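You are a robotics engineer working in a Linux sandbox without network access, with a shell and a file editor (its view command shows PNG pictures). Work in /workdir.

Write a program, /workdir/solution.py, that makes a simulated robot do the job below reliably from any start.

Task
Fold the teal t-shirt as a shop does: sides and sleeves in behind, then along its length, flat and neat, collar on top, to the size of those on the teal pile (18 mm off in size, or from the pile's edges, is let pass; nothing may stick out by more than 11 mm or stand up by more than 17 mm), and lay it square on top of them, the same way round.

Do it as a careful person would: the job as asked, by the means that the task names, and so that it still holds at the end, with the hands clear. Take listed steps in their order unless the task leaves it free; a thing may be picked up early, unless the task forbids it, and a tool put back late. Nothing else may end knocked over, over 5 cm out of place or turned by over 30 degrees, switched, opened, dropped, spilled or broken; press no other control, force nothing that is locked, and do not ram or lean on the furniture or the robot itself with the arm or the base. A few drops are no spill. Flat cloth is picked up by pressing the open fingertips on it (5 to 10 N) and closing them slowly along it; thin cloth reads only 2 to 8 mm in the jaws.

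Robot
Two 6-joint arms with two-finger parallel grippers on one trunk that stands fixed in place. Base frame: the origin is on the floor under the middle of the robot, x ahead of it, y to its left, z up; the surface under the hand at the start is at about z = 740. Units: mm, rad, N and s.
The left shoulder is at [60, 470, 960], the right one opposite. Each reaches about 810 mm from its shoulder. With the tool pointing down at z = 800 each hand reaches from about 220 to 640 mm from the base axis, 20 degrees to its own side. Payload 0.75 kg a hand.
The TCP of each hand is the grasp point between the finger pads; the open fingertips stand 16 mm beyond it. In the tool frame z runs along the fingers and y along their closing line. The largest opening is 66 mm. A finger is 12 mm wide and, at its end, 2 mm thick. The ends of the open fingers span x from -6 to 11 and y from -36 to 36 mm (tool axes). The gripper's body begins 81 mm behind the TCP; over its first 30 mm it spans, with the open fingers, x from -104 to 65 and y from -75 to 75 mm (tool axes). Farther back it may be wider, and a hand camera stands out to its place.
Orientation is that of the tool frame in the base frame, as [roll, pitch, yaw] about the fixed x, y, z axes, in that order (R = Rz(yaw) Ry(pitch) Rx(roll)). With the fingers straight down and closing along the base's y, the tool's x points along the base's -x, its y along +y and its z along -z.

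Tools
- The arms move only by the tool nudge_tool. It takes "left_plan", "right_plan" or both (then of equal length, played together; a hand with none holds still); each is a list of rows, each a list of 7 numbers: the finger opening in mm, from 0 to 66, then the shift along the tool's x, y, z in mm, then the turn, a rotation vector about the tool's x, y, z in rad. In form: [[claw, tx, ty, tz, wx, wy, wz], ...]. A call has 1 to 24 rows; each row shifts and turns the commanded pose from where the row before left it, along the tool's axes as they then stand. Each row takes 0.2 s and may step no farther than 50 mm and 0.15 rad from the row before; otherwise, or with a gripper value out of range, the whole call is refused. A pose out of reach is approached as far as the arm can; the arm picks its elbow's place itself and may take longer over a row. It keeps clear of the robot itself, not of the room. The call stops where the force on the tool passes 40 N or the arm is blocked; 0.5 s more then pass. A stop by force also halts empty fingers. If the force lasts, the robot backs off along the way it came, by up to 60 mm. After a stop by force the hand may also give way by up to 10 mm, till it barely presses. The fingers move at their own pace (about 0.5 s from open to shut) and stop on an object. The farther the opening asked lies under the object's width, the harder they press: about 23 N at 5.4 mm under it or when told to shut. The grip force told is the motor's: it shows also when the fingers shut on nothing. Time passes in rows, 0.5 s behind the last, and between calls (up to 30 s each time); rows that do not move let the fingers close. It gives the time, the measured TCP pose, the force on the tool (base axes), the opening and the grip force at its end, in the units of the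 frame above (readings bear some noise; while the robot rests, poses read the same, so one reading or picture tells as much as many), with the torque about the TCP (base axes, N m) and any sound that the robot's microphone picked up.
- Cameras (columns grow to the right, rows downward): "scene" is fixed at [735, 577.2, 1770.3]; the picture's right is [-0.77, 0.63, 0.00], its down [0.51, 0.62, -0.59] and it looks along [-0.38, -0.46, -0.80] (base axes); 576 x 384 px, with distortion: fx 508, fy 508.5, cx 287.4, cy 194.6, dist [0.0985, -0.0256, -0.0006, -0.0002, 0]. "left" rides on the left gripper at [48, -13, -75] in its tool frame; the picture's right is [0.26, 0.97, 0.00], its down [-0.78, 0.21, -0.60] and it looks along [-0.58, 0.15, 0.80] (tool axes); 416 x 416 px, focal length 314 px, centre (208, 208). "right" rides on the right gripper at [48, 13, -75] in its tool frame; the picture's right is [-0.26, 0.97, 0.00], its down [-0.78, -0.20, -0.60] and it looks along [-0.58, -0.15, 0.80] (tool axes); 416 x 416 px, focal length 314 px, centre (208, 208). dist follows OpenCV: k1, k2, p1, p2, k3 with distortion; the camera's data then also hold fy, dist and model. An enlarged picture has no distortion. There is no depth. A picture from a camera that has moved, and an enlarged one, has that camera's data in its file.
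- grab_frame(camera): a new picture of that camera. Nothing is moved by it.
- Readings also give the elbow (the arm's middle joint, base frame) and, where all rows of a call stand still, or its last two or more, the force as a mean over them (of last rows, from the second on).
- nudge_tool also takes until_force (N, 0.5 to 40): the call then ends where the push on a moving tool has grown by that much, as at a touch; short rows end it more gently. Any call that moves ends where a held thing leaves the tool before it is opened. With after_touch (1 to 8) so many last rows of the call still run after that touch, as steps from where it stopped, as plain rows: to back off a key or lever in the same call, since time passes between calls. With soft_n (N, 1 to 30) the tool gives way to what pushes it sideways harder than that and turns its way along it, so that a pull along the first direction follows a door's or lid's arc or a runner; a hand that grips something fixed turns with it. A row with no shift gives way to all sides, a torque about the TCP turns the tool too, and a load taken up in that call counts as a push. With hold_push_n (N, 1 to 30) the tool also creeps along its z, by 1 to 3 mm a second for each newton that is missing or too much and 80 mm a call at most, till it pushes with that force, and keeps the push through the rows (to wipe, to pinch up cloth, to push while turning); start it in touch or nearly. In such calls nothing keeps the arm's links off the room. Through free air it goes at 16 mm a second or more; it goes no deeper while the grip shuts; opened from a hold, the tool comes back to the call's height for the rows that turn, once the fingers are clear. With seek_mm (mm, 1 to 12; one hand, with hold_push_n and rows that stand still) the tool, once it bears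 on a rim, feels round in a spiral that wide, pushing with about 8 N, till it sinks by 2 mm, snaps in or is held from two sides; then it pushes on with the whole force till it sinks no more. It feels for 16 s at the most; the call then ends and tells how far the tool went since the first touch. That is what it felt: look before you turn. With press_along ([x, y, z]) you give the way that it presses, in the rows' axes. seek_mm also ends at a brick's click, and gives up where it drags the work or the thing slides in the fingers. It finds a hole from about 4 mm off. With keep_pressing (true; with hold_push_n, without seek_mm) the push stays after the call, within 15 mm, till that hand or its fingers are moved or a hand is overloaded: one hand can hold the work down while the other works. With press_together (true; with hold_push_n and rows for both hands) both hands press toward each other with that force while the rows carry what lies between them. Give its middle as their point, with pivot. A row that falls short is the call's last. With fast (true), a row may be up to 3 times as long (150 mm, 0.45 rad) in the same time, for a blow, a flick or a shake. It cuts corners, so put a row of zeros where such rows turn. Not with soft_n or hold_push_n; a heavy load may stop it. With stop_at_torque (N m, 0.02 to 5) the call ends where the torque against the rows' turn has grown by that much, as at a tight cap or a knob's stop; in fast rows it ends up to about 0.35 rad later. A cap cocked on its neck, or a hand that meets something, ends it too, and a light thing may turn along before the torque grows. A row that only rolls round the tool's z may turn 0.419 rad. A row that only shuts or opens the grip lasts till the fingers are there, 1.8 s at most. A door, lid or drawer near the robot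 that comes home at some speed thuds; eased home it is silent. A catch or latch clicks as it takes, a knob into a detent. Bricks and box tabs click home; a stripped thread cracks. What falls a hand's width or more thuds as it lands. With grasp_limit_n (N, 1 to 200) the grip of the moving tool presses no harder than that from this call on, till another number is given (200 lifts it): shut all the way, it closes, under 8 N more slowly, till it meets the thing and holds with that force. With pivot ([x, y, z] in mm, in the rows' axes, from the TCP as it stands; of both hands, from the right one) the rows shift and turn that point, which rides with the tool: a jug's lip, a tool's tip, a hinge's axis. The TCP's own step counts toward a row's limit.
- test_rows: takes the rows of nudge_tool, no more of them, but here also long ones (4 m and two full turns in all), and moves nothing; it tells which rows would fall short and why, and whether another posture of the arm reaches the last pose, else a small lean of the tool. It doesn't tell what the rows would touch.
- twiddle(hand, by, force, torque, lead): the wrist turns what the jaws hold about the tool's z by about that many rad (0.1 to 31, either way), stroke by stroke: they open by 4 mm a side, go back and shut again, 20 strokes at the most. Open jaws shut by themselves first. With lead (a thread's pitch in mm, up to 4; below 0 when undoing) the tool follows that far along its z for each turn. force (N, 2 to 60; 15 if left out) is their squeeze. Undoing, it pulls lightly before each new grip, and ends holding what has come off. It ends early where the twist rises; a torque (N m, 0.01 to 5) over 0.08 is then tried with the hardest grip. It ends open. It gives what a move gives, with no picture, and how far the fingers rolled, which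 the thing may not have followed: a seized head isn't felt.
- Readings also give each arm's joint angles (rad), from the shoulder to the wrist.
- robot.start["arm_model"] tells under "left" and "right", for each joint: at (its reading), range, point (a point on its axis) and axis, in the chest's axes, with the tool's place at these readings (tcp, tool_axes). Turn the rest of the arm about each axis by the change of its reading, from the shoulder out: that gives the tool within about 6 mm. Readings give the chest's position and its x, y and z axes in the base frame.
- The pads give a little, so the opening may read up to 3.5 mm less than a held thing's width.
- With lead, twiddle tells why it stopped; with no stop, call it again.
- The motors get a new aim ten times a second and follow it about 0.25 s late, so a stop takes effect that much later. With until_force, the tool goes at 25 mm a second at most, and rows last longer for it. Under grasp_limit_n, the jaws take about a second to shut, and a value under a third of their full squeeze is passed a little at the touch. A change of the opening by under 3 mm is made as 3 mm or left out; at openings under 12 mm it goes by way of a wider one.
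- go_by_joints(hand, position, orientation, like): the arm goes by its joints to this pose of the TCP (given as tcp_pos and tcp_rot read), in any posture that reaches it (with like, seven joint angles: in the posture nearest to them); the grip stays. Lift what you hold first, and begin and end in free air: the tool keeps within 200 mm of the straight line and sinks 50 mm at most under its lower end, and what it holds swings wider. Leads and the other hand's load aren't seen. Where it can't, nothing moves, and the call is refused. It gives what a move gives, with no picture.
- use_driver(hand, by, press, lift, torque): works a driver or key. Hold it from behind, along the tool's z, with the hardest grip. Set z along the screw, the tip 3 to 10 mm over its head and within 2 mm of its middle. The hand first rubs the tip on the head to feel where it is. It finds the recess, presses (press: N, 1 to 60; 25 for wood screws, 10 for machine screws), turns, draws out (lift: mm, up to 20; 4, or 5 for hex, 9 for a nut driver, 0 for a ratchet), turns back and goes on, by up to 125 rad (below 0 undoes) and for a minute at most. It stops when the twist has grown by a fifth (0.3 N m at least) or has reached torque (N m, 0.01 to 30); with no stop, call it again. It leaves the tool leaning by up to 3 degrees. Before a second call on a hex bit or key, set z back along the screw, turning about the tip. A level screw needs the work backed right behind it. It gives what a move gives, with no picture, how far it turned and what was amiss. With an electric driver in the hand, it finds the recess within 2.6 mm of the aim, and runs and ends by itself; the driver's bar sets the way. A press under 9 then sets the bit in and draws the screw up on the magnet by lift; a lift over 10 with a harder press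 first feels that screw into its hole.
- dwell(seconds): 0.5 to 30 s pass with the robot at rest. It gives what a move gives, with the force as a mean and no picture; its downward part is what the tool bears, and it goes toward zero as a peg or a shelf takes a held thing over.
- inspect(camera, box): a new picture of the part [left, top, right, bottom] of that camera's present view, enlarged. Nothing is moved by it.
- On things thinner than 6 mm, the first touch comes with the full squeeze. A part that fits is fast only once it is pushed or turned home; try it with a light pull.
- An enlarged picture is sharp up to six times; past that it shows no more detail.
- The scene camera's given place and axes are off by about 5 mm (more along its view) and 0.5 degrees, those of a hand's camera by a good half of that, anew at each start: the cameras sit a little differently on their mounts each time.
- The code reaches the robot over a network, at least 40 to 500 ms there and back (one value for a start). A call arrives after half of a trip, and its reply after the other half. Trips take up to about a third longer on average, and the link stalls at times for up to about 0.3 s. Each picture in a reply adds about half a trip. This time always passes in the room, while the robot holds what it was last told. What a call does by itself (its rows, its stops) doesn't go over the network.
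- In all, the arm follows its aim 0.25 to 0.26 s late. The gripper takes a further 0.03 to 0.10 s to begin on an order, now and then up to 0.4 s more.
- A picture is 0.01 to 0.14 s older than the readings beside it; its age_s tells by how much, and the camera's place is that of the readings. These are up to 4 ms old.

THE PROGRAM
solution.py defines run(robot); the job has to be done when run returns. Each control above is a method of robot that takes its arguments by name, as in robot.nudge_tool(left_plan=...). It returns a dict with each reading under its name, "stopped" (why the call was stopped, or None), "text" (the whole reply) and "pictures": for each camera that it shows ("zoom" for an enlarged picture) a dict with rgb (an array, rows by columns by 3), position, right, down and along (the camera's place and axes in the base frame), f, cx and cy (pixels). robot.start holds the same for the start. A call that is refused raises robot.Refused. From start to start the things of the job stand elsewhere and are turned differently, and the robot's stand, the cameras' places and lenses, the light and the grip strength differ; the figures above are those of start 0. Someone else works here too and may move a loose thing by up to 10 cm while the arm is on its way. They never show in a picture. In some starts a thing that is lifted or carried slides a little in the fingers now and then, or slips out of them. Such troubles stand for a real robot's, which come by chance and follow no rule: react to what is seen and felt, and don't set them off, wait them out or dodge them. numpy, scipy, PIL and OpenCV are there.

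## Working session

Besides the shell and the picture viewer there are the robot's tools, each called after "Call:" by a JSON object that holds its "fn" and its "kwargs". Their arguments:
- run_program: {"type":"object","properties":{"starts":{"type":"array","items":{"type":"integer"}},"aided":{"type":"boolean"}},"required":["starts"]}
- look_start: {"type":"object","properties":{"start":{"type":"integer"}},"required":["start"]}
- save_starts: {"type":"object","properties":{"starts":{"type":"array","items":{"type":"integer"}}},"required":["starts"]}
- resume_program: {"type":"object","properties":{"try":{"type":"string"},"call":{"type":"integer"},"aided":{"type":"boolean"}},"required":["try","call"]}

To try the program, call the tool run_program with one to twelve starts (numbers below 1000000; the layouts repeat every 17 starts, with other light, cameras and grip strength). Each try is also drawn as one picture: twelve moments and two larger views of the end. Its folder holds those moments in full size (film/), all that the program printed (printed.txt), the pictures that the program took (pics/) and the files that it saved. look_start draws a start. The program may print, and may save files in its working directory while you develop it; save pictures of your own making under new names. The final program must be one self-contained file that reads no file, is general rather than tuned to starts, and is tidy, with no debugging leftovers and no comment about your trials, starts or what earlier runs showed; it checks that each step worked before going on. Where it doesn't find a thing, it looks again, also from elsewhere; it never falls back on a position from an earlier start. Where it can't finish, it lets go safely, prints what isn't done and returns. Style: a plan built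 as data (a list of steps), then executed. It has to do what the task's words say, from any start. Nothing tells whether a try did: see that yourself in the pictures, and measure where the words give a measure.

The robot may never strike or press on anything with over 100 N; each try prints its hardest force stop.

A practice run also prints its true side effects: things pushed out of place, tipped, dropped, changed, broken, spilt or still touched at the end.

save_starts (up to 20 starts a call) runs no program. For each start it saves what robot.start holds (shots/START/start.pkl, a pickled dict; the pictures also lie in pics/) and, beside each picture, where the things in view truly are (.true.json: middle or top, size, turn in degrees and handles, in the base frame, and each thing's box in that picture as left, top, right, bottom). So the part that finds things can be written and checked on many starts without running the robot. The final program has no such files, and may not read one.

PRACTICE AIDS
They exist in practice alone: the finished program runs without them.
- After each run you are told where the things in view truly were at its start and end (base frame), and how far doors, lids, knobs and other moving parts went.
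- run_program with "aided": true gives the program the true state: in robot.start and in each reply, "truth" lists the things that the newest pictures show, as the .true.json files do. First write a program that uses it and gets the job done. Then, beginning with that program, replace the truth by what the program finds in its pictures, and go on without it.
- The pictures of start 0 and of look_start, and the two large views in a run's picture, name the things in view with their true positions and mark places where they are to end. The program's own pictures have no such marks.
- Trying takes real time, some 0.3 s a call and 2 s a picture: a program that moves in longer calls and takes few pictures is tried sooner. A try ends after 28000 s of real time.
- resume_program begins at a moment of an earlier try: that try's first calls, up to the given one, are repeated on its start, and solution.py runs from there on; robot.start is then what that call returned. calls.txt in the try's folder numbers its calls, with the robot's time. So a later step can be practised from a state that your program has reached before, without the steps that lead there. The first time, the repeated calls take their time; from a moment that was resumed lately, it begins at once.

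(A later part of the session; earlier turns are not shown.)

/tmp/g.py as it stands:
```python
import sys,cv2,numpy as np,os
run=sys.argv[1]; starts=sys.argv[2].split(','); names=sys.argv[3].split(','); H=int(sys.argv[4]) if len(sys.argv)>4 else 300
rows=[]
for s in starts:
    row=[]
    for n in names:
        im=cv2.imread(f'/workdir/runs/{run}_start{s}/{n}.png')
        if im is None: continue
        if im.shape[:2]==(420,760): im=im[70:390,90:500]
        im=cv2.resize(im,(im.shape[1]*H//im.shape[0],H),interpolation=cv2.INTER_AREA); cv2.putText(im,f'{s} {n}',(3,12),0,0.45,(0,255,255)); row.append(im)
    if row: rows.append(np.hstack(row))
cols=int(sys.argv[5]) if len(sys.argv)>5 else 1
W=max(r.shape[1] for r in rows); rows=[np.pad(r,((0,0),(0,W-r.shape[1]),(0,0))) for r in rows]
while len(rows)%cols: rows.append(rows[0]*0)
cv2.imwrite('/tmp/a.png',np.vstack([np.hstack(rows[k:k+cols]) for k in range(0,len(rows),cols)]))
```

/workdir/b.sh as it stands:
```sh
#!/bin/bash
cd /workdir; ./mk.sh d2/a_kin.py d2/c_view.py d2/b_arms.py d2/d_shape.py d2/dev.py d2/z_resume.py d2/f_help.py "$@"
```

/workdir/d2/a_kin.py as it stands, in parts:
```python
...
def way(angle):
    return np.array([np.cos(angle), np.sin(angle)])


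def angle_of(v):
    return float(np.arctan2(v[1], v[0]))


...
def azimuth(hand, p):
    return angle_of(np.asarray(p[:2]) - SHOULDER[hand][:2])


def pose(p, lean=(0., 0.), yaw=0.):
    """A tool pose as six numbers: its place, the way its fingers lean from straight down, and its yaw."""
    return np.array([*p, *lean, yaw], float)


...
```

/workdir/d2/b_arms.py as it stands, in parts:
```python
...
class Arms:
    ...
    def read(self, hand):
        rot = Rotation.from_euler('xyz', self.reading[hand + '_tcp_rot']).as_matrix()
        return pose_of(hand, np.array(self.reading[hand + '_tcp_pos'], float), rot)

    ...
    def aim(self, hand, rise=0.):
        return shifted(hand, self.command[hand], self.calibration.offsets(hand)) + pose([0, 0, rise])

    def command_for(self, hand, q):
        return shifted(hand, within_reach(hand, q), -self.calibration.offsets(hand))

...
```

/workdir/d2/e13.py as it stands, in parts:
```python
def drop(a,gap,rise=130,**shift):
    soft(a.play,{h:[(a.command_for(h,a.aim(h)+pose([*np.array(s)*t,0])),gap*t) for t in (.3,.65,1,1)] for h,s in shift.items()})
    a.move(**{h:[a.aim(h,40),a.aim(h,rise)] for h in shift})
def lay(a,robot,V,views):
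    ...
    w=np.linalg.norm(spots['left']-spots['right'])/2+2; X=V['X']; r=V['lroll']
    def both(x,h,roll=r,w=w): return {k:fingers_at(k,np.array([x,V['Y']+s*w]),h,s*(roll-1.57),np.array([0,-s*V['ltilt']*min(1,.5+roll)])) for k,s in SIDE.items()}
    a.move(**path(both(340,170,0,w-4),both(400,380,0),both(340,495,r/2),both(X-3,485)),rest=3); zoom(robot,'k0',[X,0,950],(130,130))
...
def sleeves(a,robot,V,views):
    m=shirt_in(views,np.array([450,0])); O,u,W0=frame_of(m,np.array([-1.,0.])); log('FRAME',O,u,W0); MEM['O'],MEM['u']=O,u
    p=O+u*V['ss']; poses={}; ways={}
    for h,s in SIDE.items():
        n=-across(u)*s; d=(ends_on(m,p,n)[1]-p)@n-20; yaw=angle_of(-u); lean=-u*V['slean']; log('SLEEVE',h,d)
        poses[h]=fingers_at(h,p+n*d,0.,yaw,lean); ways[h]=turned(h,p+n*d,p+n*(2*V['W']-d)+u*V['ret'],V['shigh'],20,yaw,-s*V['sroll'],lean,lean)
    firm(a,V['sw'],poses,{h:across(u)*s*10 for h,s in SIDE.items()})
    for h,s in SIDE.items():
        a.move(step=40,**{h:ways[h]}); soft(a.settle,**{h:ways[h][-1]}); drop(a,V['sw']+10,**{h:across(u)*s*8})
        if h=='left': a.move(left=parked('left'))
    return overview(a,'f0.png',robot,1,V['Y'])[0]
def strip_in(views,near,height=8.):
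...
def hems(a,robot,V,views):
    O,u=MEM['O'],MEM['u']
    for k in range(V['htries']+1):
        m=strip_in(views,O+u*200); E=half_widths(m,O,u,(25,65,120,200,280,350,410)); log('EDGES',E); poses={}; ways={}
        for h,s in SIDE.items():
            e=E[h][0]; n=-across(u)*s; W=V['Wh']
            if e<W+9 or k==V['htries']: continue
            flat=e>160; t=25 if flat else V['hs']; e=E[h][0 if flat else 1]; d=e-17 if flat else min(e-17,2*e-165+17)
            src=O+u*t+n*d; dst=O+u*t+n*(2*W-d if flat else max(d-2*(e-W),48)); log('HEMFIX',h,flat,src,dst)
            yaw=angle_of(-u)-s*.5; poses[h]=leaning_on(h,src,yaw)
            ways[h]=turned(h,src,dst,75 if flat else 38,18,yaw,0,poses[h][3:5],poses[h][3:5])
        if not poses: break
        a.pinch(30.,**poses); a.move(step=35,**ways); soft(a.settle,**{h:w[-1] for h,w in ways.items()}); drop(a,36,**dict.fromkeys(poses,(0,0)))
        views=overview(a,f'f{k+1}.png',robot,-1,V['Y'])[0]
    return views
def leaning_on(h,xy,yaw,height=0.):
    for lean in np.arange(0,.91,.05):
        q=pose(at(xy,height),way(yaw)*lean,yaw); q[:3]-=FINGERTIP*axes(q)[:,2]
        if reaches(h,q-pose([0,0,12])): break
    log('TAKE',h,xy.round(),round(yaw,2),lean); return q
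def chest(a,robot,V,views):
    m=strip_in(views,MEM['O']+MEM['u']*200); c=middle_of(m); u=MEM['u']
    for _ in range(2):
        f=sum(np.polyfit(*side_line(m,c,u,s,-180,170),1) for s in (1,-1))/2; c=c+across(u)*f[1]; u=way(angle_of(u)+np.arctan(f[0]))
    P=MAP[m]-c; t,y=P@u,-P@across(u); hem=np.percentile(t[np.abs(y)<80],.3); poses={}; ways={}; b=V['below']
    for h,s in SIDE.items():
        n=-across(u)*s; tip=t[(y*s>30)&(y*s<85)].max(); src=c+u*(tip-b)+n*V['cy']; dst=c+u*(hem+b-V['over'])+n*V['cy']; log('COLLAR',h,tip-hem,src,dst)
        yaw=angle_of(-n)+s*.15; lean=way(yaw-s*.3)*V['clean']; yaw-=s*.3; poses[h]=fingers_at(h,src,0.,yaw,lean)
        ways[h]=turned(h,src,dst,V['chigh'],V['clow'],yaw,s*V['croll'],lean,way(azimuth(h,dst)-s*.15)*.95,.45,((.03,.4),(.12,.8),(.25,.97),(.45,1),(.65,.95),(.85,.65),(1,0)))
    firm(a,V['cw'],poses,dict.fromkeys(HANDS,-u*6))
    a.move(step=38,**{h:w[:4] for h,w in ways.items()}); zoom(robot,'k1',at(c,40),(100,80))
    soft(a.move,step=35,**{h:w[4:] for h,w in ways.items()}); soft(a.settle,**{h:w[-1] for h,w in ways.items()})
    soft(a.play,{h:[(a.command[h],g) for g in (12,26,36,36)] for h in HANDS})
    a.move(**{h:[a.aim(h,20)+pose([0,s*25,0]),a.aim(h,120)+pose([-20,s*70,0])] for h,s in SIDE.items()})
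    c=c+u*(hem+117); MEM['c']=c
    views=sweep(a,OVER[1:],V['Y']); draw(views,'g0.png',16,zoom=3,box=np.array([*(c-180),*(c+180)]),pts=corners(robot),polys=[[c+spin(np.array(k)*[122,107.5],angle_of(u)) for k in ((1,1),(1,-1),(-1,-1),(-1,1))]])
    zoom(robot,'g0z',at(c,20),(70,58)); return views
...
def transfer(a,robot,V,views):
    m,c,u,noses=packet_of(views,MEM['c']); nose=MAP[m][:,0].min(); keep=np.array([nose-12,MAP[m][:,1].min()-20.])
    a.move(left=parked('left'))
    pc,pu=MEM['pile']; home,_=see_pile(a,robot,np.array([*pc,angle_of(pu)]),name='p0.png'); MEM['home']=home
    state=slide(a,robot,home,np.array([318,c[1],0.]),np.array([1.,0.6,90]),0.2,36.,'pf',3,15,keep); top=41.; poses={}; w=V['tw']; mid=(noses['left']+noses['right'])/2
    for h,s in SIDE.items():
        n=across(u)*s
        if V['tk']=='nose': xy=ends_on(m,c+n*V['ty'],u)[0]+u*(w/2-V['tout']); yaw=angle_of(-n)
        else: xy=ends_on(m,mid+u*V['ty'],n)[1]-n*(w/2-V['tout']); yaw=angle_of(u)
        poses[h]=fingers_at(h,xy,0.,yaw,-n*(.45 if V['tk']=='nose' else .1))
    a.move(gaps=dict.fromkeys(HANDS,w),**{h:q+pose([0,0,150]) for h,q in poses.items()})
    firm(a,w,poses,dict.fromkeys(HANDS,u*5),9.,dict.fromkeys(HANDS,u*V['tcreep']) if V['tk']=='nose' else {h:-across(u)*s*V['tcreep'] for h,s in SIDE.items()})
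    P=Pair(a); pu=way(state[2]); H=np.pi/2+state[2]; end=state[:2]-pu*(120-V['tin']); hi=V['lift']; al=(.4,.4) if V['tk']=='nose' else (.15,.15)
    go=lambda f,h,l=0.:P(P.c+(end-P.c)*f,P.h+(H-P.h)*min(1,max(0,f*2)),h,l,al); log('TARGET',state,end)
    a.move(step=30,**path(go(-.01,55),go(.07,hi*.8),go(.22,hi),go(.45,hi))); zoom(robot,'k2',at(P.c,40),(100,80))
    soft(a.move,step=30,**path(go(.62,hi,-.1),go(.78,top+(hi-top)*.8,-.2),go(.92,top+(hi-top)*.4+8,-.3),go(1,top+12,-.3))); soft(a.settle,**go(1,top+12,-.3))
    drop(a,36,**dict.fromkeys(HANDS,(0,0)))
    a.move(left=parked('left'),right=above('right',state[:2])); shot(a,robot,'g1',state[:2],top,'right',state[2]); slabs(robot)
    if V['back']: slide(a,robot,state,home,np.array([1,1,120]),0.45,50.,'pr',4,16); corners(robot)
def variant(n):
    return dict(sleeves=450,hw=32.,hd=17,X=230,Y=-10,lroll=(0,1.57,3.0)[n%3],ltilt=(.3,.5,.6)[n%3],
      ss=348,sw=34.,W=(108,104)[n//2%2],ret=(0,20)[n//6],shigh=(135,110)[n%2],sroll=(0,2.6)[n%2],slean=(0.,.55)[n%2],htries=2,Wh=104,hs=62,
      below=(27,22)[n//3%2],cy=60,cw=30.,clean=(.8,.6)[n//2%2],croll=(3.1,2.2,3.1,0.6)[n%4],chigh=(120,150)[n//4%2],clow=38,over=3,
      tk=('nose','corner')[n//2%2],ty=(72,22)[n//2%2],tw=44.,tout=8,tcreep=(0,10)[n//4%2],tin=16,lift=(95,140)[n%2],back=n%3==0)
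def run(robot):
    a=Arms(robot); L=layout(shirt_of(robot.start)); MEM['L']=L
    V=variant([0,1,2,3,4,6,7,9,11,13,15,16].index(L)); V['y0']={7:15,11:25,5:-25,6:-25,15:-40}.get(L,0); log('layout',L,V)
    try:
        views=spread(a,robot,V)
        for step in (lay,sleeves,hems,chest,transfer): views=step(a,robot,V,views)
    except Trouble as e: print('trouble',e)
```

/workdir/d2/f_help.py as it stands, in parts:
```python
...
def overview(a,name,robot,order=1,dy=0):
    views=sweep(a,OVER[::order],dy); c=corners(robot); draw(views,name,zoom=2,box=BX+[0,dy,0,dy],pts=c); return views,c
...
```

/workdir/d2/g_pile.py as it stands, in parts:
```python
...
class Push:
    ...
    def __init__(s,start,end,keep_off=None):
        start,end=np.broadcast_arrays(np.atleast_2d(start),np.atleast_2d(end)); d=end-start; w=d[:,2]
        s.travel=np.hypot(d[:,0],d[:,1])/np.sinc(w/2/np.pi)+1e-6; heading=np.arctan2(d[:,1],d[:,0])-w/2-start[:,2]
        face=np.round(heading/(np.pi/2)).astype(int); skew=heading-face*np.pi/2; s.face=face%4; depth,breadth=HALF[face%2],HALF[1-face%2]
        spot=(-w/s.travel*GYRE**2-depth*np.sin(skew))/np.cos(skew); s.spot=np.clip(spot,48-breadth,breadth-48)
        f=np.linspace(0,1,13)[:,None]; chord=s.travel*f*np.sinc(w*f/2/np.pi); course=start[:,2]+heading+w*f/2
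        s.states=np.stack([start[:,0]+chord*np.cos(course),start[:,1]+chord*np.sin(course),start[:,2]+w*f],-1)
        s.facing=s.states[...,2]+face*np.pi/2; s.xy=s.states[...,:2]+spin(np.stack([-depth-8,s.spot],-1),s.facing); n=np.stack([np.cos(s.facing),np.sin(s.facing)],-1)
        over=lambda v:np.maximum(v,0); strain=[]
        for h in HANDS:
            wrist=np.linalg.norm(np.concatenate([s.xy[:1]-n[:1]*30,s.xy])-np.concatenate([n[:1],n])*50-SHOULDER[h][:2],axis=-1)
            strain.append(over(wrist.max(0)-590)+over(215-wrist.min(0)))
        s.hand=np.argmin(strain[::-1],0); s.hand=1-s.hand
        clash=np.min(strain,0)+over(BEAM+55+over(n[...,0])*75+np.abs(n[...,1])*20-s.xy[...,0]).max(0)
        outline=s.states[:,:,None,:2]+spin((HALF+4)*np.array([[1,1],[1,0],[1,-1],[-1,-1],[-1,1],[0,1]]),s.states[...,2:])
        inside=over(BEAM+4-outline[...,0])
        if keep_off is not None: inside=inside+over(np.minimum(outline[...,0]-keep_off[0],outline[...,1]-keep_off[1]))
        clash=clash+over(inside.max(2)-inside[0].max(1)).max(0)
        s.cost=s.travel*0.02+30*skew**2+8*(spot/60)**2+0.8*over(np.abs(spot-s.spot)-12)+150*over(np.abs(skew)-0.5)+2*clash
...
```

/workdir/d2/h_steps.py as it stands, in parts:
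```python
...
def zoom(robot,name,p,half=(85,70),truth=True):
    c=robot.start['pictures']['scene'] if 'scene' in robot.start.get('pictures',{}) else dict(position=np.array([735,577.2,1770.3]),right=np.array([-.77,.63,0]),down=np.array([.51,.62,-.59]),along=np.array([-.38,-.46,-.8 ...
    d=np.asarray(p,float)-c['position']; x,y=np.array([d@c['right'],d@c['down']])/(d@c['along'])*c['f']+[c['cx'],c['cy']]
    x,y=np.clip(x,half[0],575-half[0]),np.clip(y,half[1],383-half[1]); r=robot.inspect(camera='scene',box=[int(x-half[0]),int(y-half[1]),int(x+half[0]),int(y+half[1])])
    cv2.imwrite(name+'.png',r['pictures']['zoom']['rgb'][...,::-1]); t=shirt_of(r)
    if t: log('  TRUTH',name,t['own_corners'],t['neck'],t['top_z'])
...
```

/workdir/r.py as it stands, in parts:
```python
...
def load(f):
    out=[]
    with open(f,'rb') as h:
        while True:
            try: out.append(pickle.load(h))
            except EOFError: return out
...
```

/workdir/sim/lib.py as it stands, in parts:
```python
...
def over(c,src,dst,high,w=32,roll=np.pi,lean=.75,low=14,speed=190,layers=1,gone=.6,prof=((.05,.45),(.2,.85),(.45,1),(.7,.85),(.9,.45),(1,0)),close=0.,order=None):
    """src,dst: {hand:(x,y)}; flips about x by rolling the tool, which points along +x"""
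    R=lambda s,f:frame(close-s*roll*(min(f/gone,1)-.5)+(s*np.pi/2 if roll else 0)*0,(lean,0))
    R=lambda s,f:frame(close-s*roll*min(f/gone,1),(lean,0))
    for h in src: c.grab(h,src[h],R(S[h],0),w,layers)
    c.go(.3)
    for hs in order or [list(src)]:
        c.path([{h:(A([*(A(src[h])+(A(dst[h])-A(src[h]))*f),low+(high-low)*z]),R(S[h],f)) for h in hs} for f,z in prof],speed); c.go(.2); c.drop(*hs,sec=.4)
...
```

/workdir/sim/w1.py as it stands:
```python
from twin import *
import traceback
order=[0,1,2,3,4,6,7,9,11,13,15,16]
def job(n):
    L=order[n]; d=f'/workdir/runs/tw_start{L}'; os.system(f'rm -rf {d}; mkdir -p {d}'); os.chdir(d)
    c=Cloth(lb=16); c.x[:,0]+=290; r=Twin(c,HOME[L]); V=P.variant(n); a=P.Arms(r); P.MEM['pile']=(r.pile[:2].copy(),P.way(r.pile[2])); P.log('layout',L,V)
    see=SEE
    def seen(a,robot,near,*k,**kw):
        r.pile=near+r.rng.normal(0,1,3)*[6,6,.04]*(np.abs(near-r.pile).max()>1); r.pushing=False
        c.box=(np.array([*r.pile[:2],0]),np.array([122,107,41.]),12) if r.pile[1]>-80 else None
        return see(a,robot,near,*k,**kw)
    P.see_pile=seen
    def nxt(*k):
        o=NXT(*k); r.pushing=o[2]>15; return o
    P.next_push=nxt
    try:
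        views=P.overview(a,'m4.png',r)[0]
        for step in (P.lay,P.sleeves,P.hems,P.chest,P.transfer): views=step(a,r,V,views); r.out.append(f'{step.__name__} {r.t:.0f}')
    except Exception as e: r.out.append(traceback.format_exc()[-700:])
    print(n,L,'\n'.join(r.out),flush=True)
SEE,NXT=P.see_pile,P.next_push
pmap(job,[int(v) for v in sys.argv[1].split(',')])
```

View /tmp/a.png

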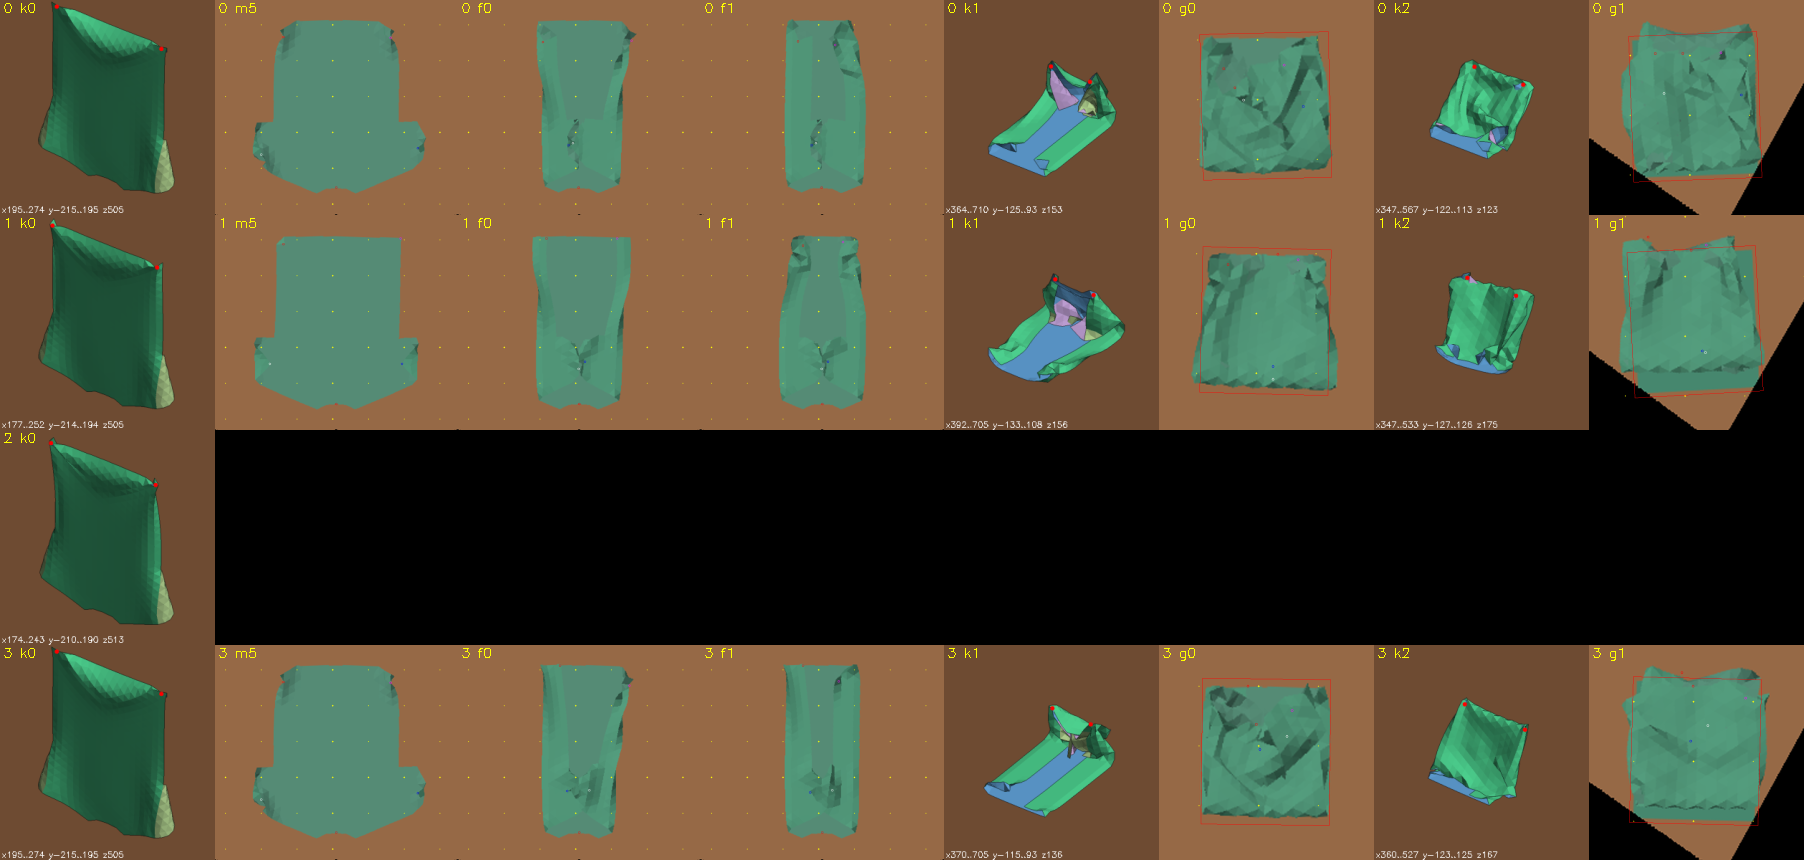

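```bash
cd /workdir; python3 - <<'E'
s=open('d2/e13.py').read()
s=s.replace("[(a.command_for(h,a.aim(h)+pose([*np.array(s)*t,0])),gap*t) for t","[(a.command[h]+pose([*np.array(s)*t,0]),gap*t) for t")
s=s.replace("lroll=(0,1.57,3.0)[n%3],ltilt=(.3,.5,.6)[n%3]","lroll=(0,1.4,2.1)[n%3],ltilt=(.3,.4,.35)[n%3]")
s=s.replace("max(d-2*(e-W),48)","max(d-V['hk']*(e-W),50)").replace("Wh=104,hs=62","Wh=106,hk=(2.,1.5)[n%2],hs=62")
s=s.replace("yaw=angle_of(-u)-s*.5; poses[h]=leaning_on(h,src,yaw)","yaw=angle_of(-u)-s*.4; poses[h]=leaning_on(h,src,yaw)")
s=s.replace("-n*(.45 if V['tk']=='nose' else .1)","-n*(.55 if V['tk']=='nose' else .1)").replace("al=(.4,.4) if","al=(.55,.55) if")
s=s.replace("tin=16,","tin=(12,6)[n//2%2],").replace("np.array([318,c[1],0.])","np.array([322,c[1],0.])").replace("croll=(3.1,2.2,3.1,0.6)","croll=(3.1,2.2,3.1,1.4)")
s=s.replace("    return overview(a,'f0.png',robot,1,V['Y'])[0]","    views=overview(a,'f0.png',robot,1,V['Y'])[0]; zoom(robot,'f0z',[470,0,750],(110,90)); return views")
open('d2/e13.py','w').write(s)
s=open('d2/g_pile.py').read()
s=s.replace("outline=s.states[:,:,None,:2]","if keep_off is not None: clash=clash+over(np.minimum(s.xy[...,0]+45-keep_off[0],s.xy[...,1]+25-keep_off[1])).max(0)\n        outline=s.states[:,:,None,:2]")
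open('d2/g_pile.py','w').write(s)
E
./b.sh d2/g_pile.py d2/h_steps.py d2/e13.py; cd sim; time python3 w1.py 0,1,2,3,4,5,6,7,8,9,10,11; cd ..; grep -h PUSH runs/tw_start{0,3,7,13}/log.txt; python3 g.py tw 0,1,2,3,4,6,7,9,11,13,15,16 m5,f0,f1,g0,g1 170 2
```

```text
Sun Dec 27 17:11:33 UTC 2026
0 0   t 29 UNREACH left [687.61 157.58 773.52   0.43  -0.37  -1.57] [-0.42  1.25  0.51 -0.21  0.85  1.25]
  t 29 UNREACH right [ 688.03 -177.19  773.87    0.4     0.34    1.57] [ 0.39  1.23  0.53  0.2   0.89 -1.27]
lay 40
sleeves 74
hems 98
chest 127
  t 196 PILE left tips [211.69  64.31 805.96  -0.28  -0.56  -1.49]
  t 196 PILE right tips [217.63 -99.21 805.96  -0.32   0.54   1.65]
transfer 256
1 1   t 31 UNREACH left [688.35 160.79 772.07   0.39  -0.6   -0.17] [-0.34  1.23  0.62 -0.6   0.78  0.15]
  t 31 UNREACH right [ 689.   -180.38  772.64    0.34    0.56    0.17] [ 0.32  1.24  0.56  0.54  0.88 -0.11]
lay 39
sleeves 87
hems 134
chest 162
  t 209 PILE left tips [220.49  73.76 805.96  -0.3   -0.55  -1.55]
  t 209 PILE right tips [220.49 -89.76 805.96  -0.3    0.55   1.6 ]
transfer 219
2 2   t 32 UNREACH left [688.29 160.14 772.49   0.39  -0.55   0.53] [-0.36  1.23  0.59 -0.51  0.8  -0.63]
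  t 32 UNREACH right [ 688.7  -179.8   772.88    0.36    0.52   -0.53] [0.33 1.22 0.59 0.49 0.85 0.63]
lay 40
sleeves 74
  t 87 UNREACH left [671.6   53.12 786.21   0.74  -0.36  -0.43] [-0.63  1.26  0.55  0.27  0.52 -0.38]
  t 90 UNREACH left [671.91  50.8  790.24   0.72  -0.35  -0.43] [-0.64  1.31  0.44  0.23  0.62 -0.34]
hems 98
chest 128
transfer 214
3 3   t 29 UNREACH left [687.61 157.58 773.52   0.43  -0.37  -1.57] [-0.42  1.25  0.51 -0.21  0.85  1.25]
  t 29 UNREACH right [ 688.03 -177.19  773.87    0.4     0.34    1.57] [ 0.39  1.23  0.53  0.2   0.89 -1.27]
lay 40
sleeves 88
hems 111
  t 130 UNREACH left [679.94  50.25 797.31   0.7   -0.65  -0.35] [-0.55  1.23  0.65 -0.47  0.36  0.15]
  t 132 UNREACH left [679.94  50.25 787.31   0.7   -0.65  -0.35] [-0.55  1.25  0.63 -0.48  0.35  0.16]
chest 139
transfer 245
4 4   t 31 UNREACH left [688.35 160.79 772.07   0.39  -0.6   -0.17] [-0.34  1.23  0.62 -0.6   0.78  0.15]
  t 31 UNREACH right [ 689.   -180.38  772.64    0.34    0.56    0.17] [ 0.32  1.24  0.56  0.54  0.88 -0.11]
lay 39
sleeves 73
hems 120
  t 142 UNREACH left [681.48  49.59 797.31   0.7   -0.65   1.33] [-0.55  1.24  0.62 -0.45  0.37 -1.54]
  t 144 UNREACH left [681.48  49.59 787.31   0.7   -0.65   1.33] [-0.55  1.27  0.61 -0.46  0.36 -1.53]
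chest 150
  t 221 PILE left tips [215.7   63.74 805.96  -0.31  -0.54  -1.54]
  t 221 PILE right tips [212.61 -99.86 805.96  -0.29   0.56   1.6 ]
transfer 231
5 6   t 32 UNREACH left [688.29 160.14 772.49   0.39  -0.55   0.53] [-0.36  1.23  0.59 -0.51  0.8  -0.63]
  t 32 UNREACH right [ 688.7  -179.8   772.88    0.36    0.52   -0.53] [0.33 1.22 0.59 0.49 0.85 0.63]
lay 40
sleeves 88
hems 135
chest 163
  t 199 PILE right fing [483.8  -92.44 756.64   0.01   0.55   1.55]
  t 212 PILE left tips [220.49  73.78 805.96  -0.3   -0.55  -1.53]
  t 212 PILE right tips [220.49 -89.78 805.96  -0.3    0.55   1.61]
transfer 222
6 7   t 29 UNREACH left [687.61 157.58 773.52   0.43  -0.37  -1.57] [-0.42  1.25  0.51 -0.21  0.85  1.25]
  t 29 UNREACH right [ 688.03 -177.19  773.87    0.4     0.34    1.57] [ 0.39  1.23  0.53  0.2   0.89 -1.27]
lay 40
sleeves 74
hems 98
chest 127
transfer 229
8 11   t 32 UNREACH left [688.29 160.14 772.49   0.39  -0.55   0.53] [-0.36  1.23  0.59 -0.51  0.8  -0.63]
  t 32 UNREACH right [ 688.7  -179.8   772.88    0.36    0.52   -0.53] [0.33 1.22 0.59 0.49 0.85 0.63]
lay 40
  t 44 PILE right tips [ 534.3 -411.3  782.    -0.    -0.     0.6]
  t 45 BEAM left cam 11 [240.15  22.89 759.     0.    -0.     0.6 ]
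  t 51 EMPTY right [ 534.3 -411.3    3. ]
  t 52 BEAM left cam 11 [240.15  22.89 759.     0.    -0.     0.6 ]
  t 52 PILE right tips [ 531.5  -407.16  800.     -0.     -0.      0.6 ]
  t 54 BEAM left cam 11 [240.15  22.89 759.     0.    -0.     0.6 ]
  t 54 PILE right tips [ 528.69 -403.02  759.     -0.     -0.      0.6 ]
  t 59 EMPTY right [ 528.69 -403.02    3.  ]
  t 60 BEAM left cam 11 [240.15  22.89 759.     0.    -0.     0.6 ]
  t 60 PILE right tips [ 525.89 -398.88  800.     -0.     -0.      0.6 ]
  t 68 EMPTY right [ 523.08 -394.74    3.  ]
Traceback (most recent call last):
  File "/workdir/sim/w1.py", line 18, in job
    for step in (P.lay,P.sleeves,P.hems,P.chest,P.transfer): views=step(a,r,V,views); r.out.append(f'{step.__name__} {r.t:.0f}')
                                                                   ~~~~^^^^^^^^^^^^^
  File "/workdir/solution.py", line 761, in sleeves
    firm(a,V['sw'],poses,{h:across(u)*s*10 for h,s in SIDE.items()})
    ~~~~^^^^^^^^^^^^^^^^^^^^^^^^^^^^^^^^^^^^^^^^^^^^^^^^^^^^^^^^^^^^
  File "/workdir/solution.py", line 707, in firm
    raise Trouble('empty')
solution.Trouble: empty

7 9   t 31 UNREACH left [688.35 160.79 772.07   0.39  -0.6   -0.17] [-0.34  1.23  0.62 -0.6   0.78  0.15]
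  t 31 UNREACH right [ 689.   -180.38  772.64    0.34    0.56    0.17] [ 0.32  1.24  0.56  0.54  0.88 -0.11]
lay 39
  t 56 BEAM left brk 11 [330.58 -10.7  783.64   0.55  -0.01  -2.62]
  t 71 BEAM right brk 12 [330.54 -12.64 783.64   0.55  -0.01   2.58]
  t 72 BEAM right brk 12 [330.54 -12.64 773.64   0.55  -0.01   2.58]
sleeves 87
hems 110
chest 138
transfer 222
9 13   t 29 UNREACH left [687.61 157.58 773.52   0.43  -0.37  -1.57] [-0.42  1.25  0.51 -0.21  0.85  1.25]
  t 29 UNREACH right [ 688.03 -177.19  773.87    0.4     0.34    1.57] [ 0.39  1.23  0.53  0.2   0.89 -1.27]
lay 40
  t 57 BEAM left brk 9 [328.38  -2.13 783.64   0.55  -0.01  -2.62]
  t 72 BEAM right brk 9 [328.48   3.82 783.64   0.55  -0.01   2.58]
sleeves 88
hems 135
  t 155 UNREACH left [678.6   46.8  797.31   0.69  -0.65   0.47] [-0.56  1.24  0.64 -0.46  0.36 -0.67]
  t 156 UNREACH left [678.6   46.8  787.31   0.69  -0.65   0.47] [-0.56  1.26  0.62 -0.47  0.35 -0.66]
chest 162
  t 244 PILE left tips [211.74  59.51 805.96  -0.28  -0.56  -1.47]
  t 244 PILE right tips [ 217.8  -104.12  805.96   -0.32    0.54    1.67]
transfer 303
10 15   t 31 UNREACH left [688.35 160.79 772.07   0.39  -0.6   -0.17] [-0.34  1.23  0.62 -0.6   0.78  0.15]
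  t 31 UNREACH right [ 689.   -180.38  772.64    0.34    0.56    0.17] [ 0.32  1.24  0.56  0.54  0.88 -0.11]
lay 39
sleeves 73
hems 120
  t 142 UNREACH left [679.43  49.51 797.31   0.7   -0.65   1.38] [-0.55  1.23  0.65 -0.47  0.36 -1.58]
  t 144 UNREACH left [679.43  49.51 787.31   0.7   -0.65   1.38] [-0.55  1.25  0.63 -0.48  0.35 -1.56]
chest 150
transfer 218
11 16   t 32 UNREACH left [688.29 160.14 772.49   0.39  -0.55   0.53] [-0.36  1.23  0.59 -0.51  0.8  -0.63]
  t 32 UNREACH right [ 688.7  -179.8   772.88    0.36    0.52   -0.53] [0.33 1.22 0.59 0.49 0.85 0.63]
lay 40
  t 57 BEAM left brk 8 [328.31  -8.59 783.64   0.55  -0.01  -2.63]
  t 72 BEAM right brk 10 [328.31  -8.61 783.64   0.55  -0.01   2.57]
sleeves 88
hems 135
  t 155 UNREACH left [678.14  51.42 787.31   0.7   -0.65  -0.34] [-0.55  1.24  0.67 -0.5   0.33  0.19]
  t 156 UNREACH left [678.14  51.42 787.31   0.7   -0.65  -0.34] [-0.55  1.24  0.67 -0.5   0.33  0.19]
chest 163
transfer 215
PUSH [ 518.24 -534.01   -0.14] [322.   -15.89   0.  ] 368 cost 24 right [1] [-41.] [ 396.  -280.     0.7]
PUSH [ 402.48 -280.61    0.75] [322.   -15.89   0.  ] 191 cost 4 right [1] [29.] [322.   -15.89   0.  ]
PUSH [318.1  -13.69   0.04] [322.   -15.89   0.  ] 5 cost 8 left [3] [19.] [318.   -19.89   0.02]
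PUSH [318.1  -13.69   0.04] [ 518.24 -534.01   -0.14] 558 cost 23 left [3] [-24.] [ 384.  -200.     0.6]
PUSH [ 389.46 -173.69    0.59] [ 518.24 -534.01   -0.14] 392 cost 4 right [3] [2.] [ 518.24 -534.01   -0.14]
PUSH [ 517.55 -530.87   -0.13] [ 518.24 -534.01   -0.14] 3 cost 2 right [3] [-20.] [ 518.24 -534.01   -0.14]
PUSH [ 415.26 -638.1    -0.42] [322.   -12.02   0.  ] 389 cost 21 right [1] [-27.] [ 372.  -220.     0.4]
PUSH [ 370.23 -217.38    0.44] [322.   -12.02   0.  ] 138 cost 2 right [1] [15.] [322.   -12.02  -0.  ]
PUSH [321.4   -3.62  -0.03] [322.   -12.02   0.  ] 6 cost 1 left [3] [-33.] [322.   -12.02  -0.  ]
PUSH [321.4   -3.62  -0.03] [ 415.26 -638.1    -0.42] 643 cost 25 left [3] [-12.] [ 360.  -220.     0.5]
PUSH [ 401.24 -412.     -0.25] [322.   -20.18   0.  ] 249 cost 21 right [1] [-43.] [ 384.  -280.     0.5]
PUSH [ 390.44 -280.63    0.55] [322.   -20.18   0.  ] 178 cost 5 right [1] [18.] [322.   -20.18   0.  ]
PUSH [318.07 -17.92   0.04] [322.   -20.18   0.  ] 5 cost 8 left [3] [19.] [318.   -24.18   0.02]
PUSH [318.07 -17.92   0.04] [ 401.24 -412.     -0.25] 404 cost 19 left [3] [-12.] [ 360.  -220.     0.4]
PUSH [ 455.29 -571.2    -0.35] [322.   -20.65   0.  ] 358 cost 23 right [1] [-40.] [ 372.  -260.     0.5]
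PUSH [ 378.48 -260.7     0.55] [322.   -20.65   0.  ] 163 cost 5 right [1] [22.] [322.   -20.65   0.  ]
PUSH [318.2  -18.47   0.04] [322.   -20.65   0.  ] 5 cost 8 left [3] [22.] [318.   -24.65   0.02]
PUSH [318.2  -18.47   0.04] [ 455.29 -571.2    -0.35] 571 cost 24 left [3] [-10.] [ 360.  -220.     0.5]
PUSH [ 366.11 -184.41    0.49] [ 455.29 -571.2    -0.35] 410 cost 4 right [3] [-1.] [ 455.29 -571.2    -0.35]
PUSH [ 454.55 -568.07   -0.34] [ 455.29 -571.2    -0.35] 3 cost 9 right [3] [17.] [ 451.29 -575.2    -0.35]
real	2m36.263s
user	4m37.084s
sys	0m1.691s
[ WARN:0@0.240] global loadsave.cpp:275 findDecoder imread_('/workdir/runs/tw_start11/f0.png'): can't open/read file: check file path/integrity
[ WARN:0@0.240] global loadsave.cpp:275 findDecoder imread_('/workdir/runs/tw_start11/f1.png'): can't open/read file: check file path/integrity
[ WARN:0@0.240] global loadsave.cpp:275 findDecoder imread_('/workdir/runs/tw_start11/g0.png'): can't open/read file: check file path/integrity
[ WARN:0@0.240] global loadsave.cpp:275 findDecoder imread_('/workdir/runs/tw_start11/g1.png'): can't open/read file: check file path/integrity
```

View /tmp/a.png

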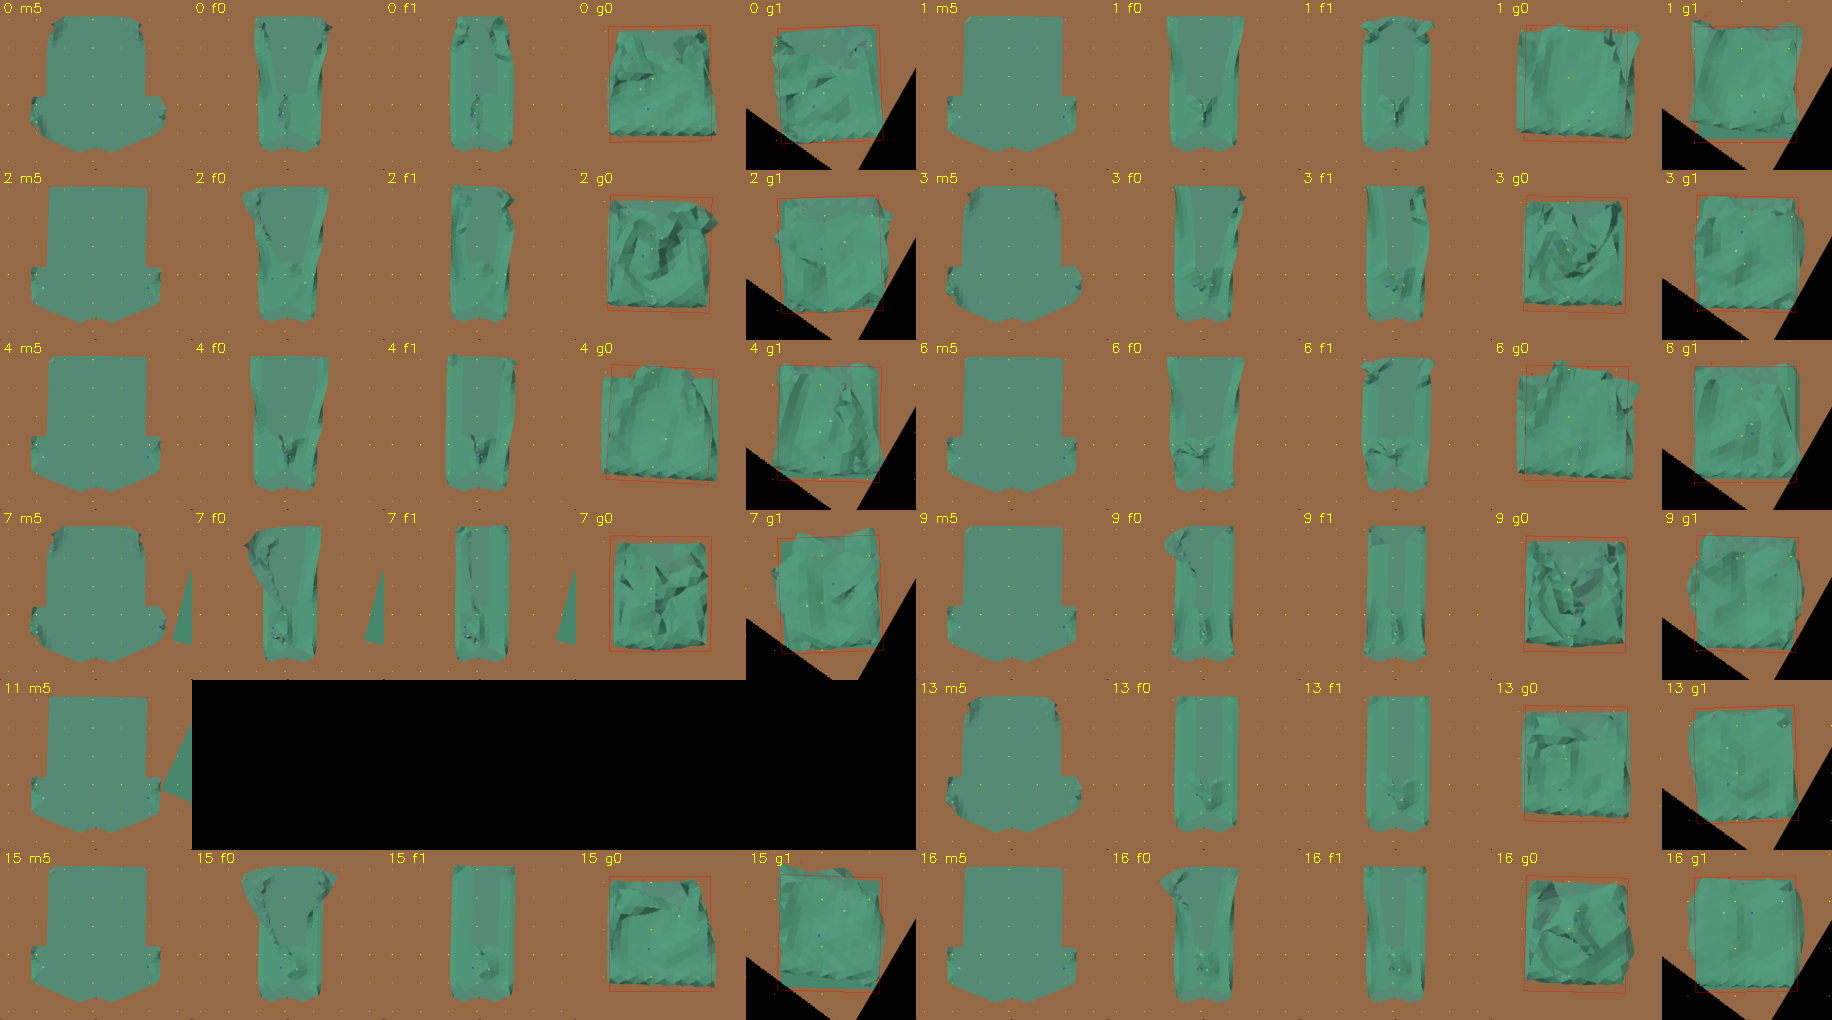

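```bash
cd /workdir; python3 - <<'E'
s=open('d2/e13.py').read()
s=s.replace("np.array([0,-s*V['ltilt']*min(1,.5+roll)])","np.array([np.clip((x-480)/400,0,.5),-s*V['ltilt']*min(1,.5+roll)])")
s=s.replace("way(azimuth(h,dst)-s*.15)*.95","way(azimuth(h,dst)-s*.1)*1.02").replace("slean=(0.,.55)","slean=(0.,.45)").replace("[0,1,2,3,4,6,7,9,11,13,15,16].index","[0,1,2,3,4,6,7,9,8,13,15,16].index")
s=s.replace("yaw,0,poses[h][3:5],poses[h][3:5])","yaw,0,poses[h][3:5],poses[h][3:5]+way(azimuth(h,dst))*.15)")
open('d2/e13.py','w').write(s)
E
./b.sh d2/g_pile.py d2/h_steps.py d2/e13.py; cd sim; python3 w1.py 2,5; python3 -c "
import pickle; s=pickle.load(open('/workdir/shots/0/start.pkl','rb')); print([j['range'] for j in s['arm_model']['left']['joints']] if 'joints' in s['arm_model']['left'] else s['arm_model']['left'])"
```

```text
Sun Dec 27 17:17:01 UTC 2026
2 2 lay 40
sleeves 74
  t 87 UNREACH left [670.7   42.87 779.17   0.71  -0.35  -0.43] None
  t 90 UNREACH left [670.7   42.87 789.17   0.78  -0.4   -0.43] [-0.65  1.26  0.57  0.3   0.46 -0.43]
hems 98
chest 128
transfer 214
5 6 lay 40
sleeves 88
hems 135
chest 163
  t 212 PILE left tips [220.49  71.84 805.96  -0.3   -0.55  -1.52]
  t 212 PILE right tips [220.49 -91.84 805.96  -0.3    0.55   1.62]
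transfer 222
{'at': [0.42778, 0.02845, 0.0, 1.65248, -0.00087, 1.48213, 0.42464], 'range': [[-3.05433, 3.05433], [-1.81514, 1.22173], [0.0, 0.0], [0.03491, 3.10669], [-3.05433, 3.05433], [-1.8326, 2.19911], [-3.05433, 3.05433]], 'point': [[60.0, 470.0, -48.0], [60.0, 470.0, 0.0], [60.0, 470.0, 0.0], [121.9, 441.8, 298.2], [302.8, 359.3, 276.2], [393.2, 318.0, 265.2], [391.2, 319.1, 160.5]], 'axis': [[0.0, 0.0, -1.0], [0.4149, 0.9099, 0.0], [0.0, 0.0, 0.0], [0.4149, 0.9099, 0.0], [-0.9044, 0.4124, 0.1099], [0.415, 0.9098, 0.0009], [0.0192, -0.0097, 0.9998]], 'slides': [False, False, False, False, False, False, False], 'tcp': [389.5, 320.0, 65.5], 'tool_axes': [[-0.9998, 0.0025, 0.0184], [0.0026, 1.0, 0.0096], [-0.0184, 0.0097, -0.9998]]}
```

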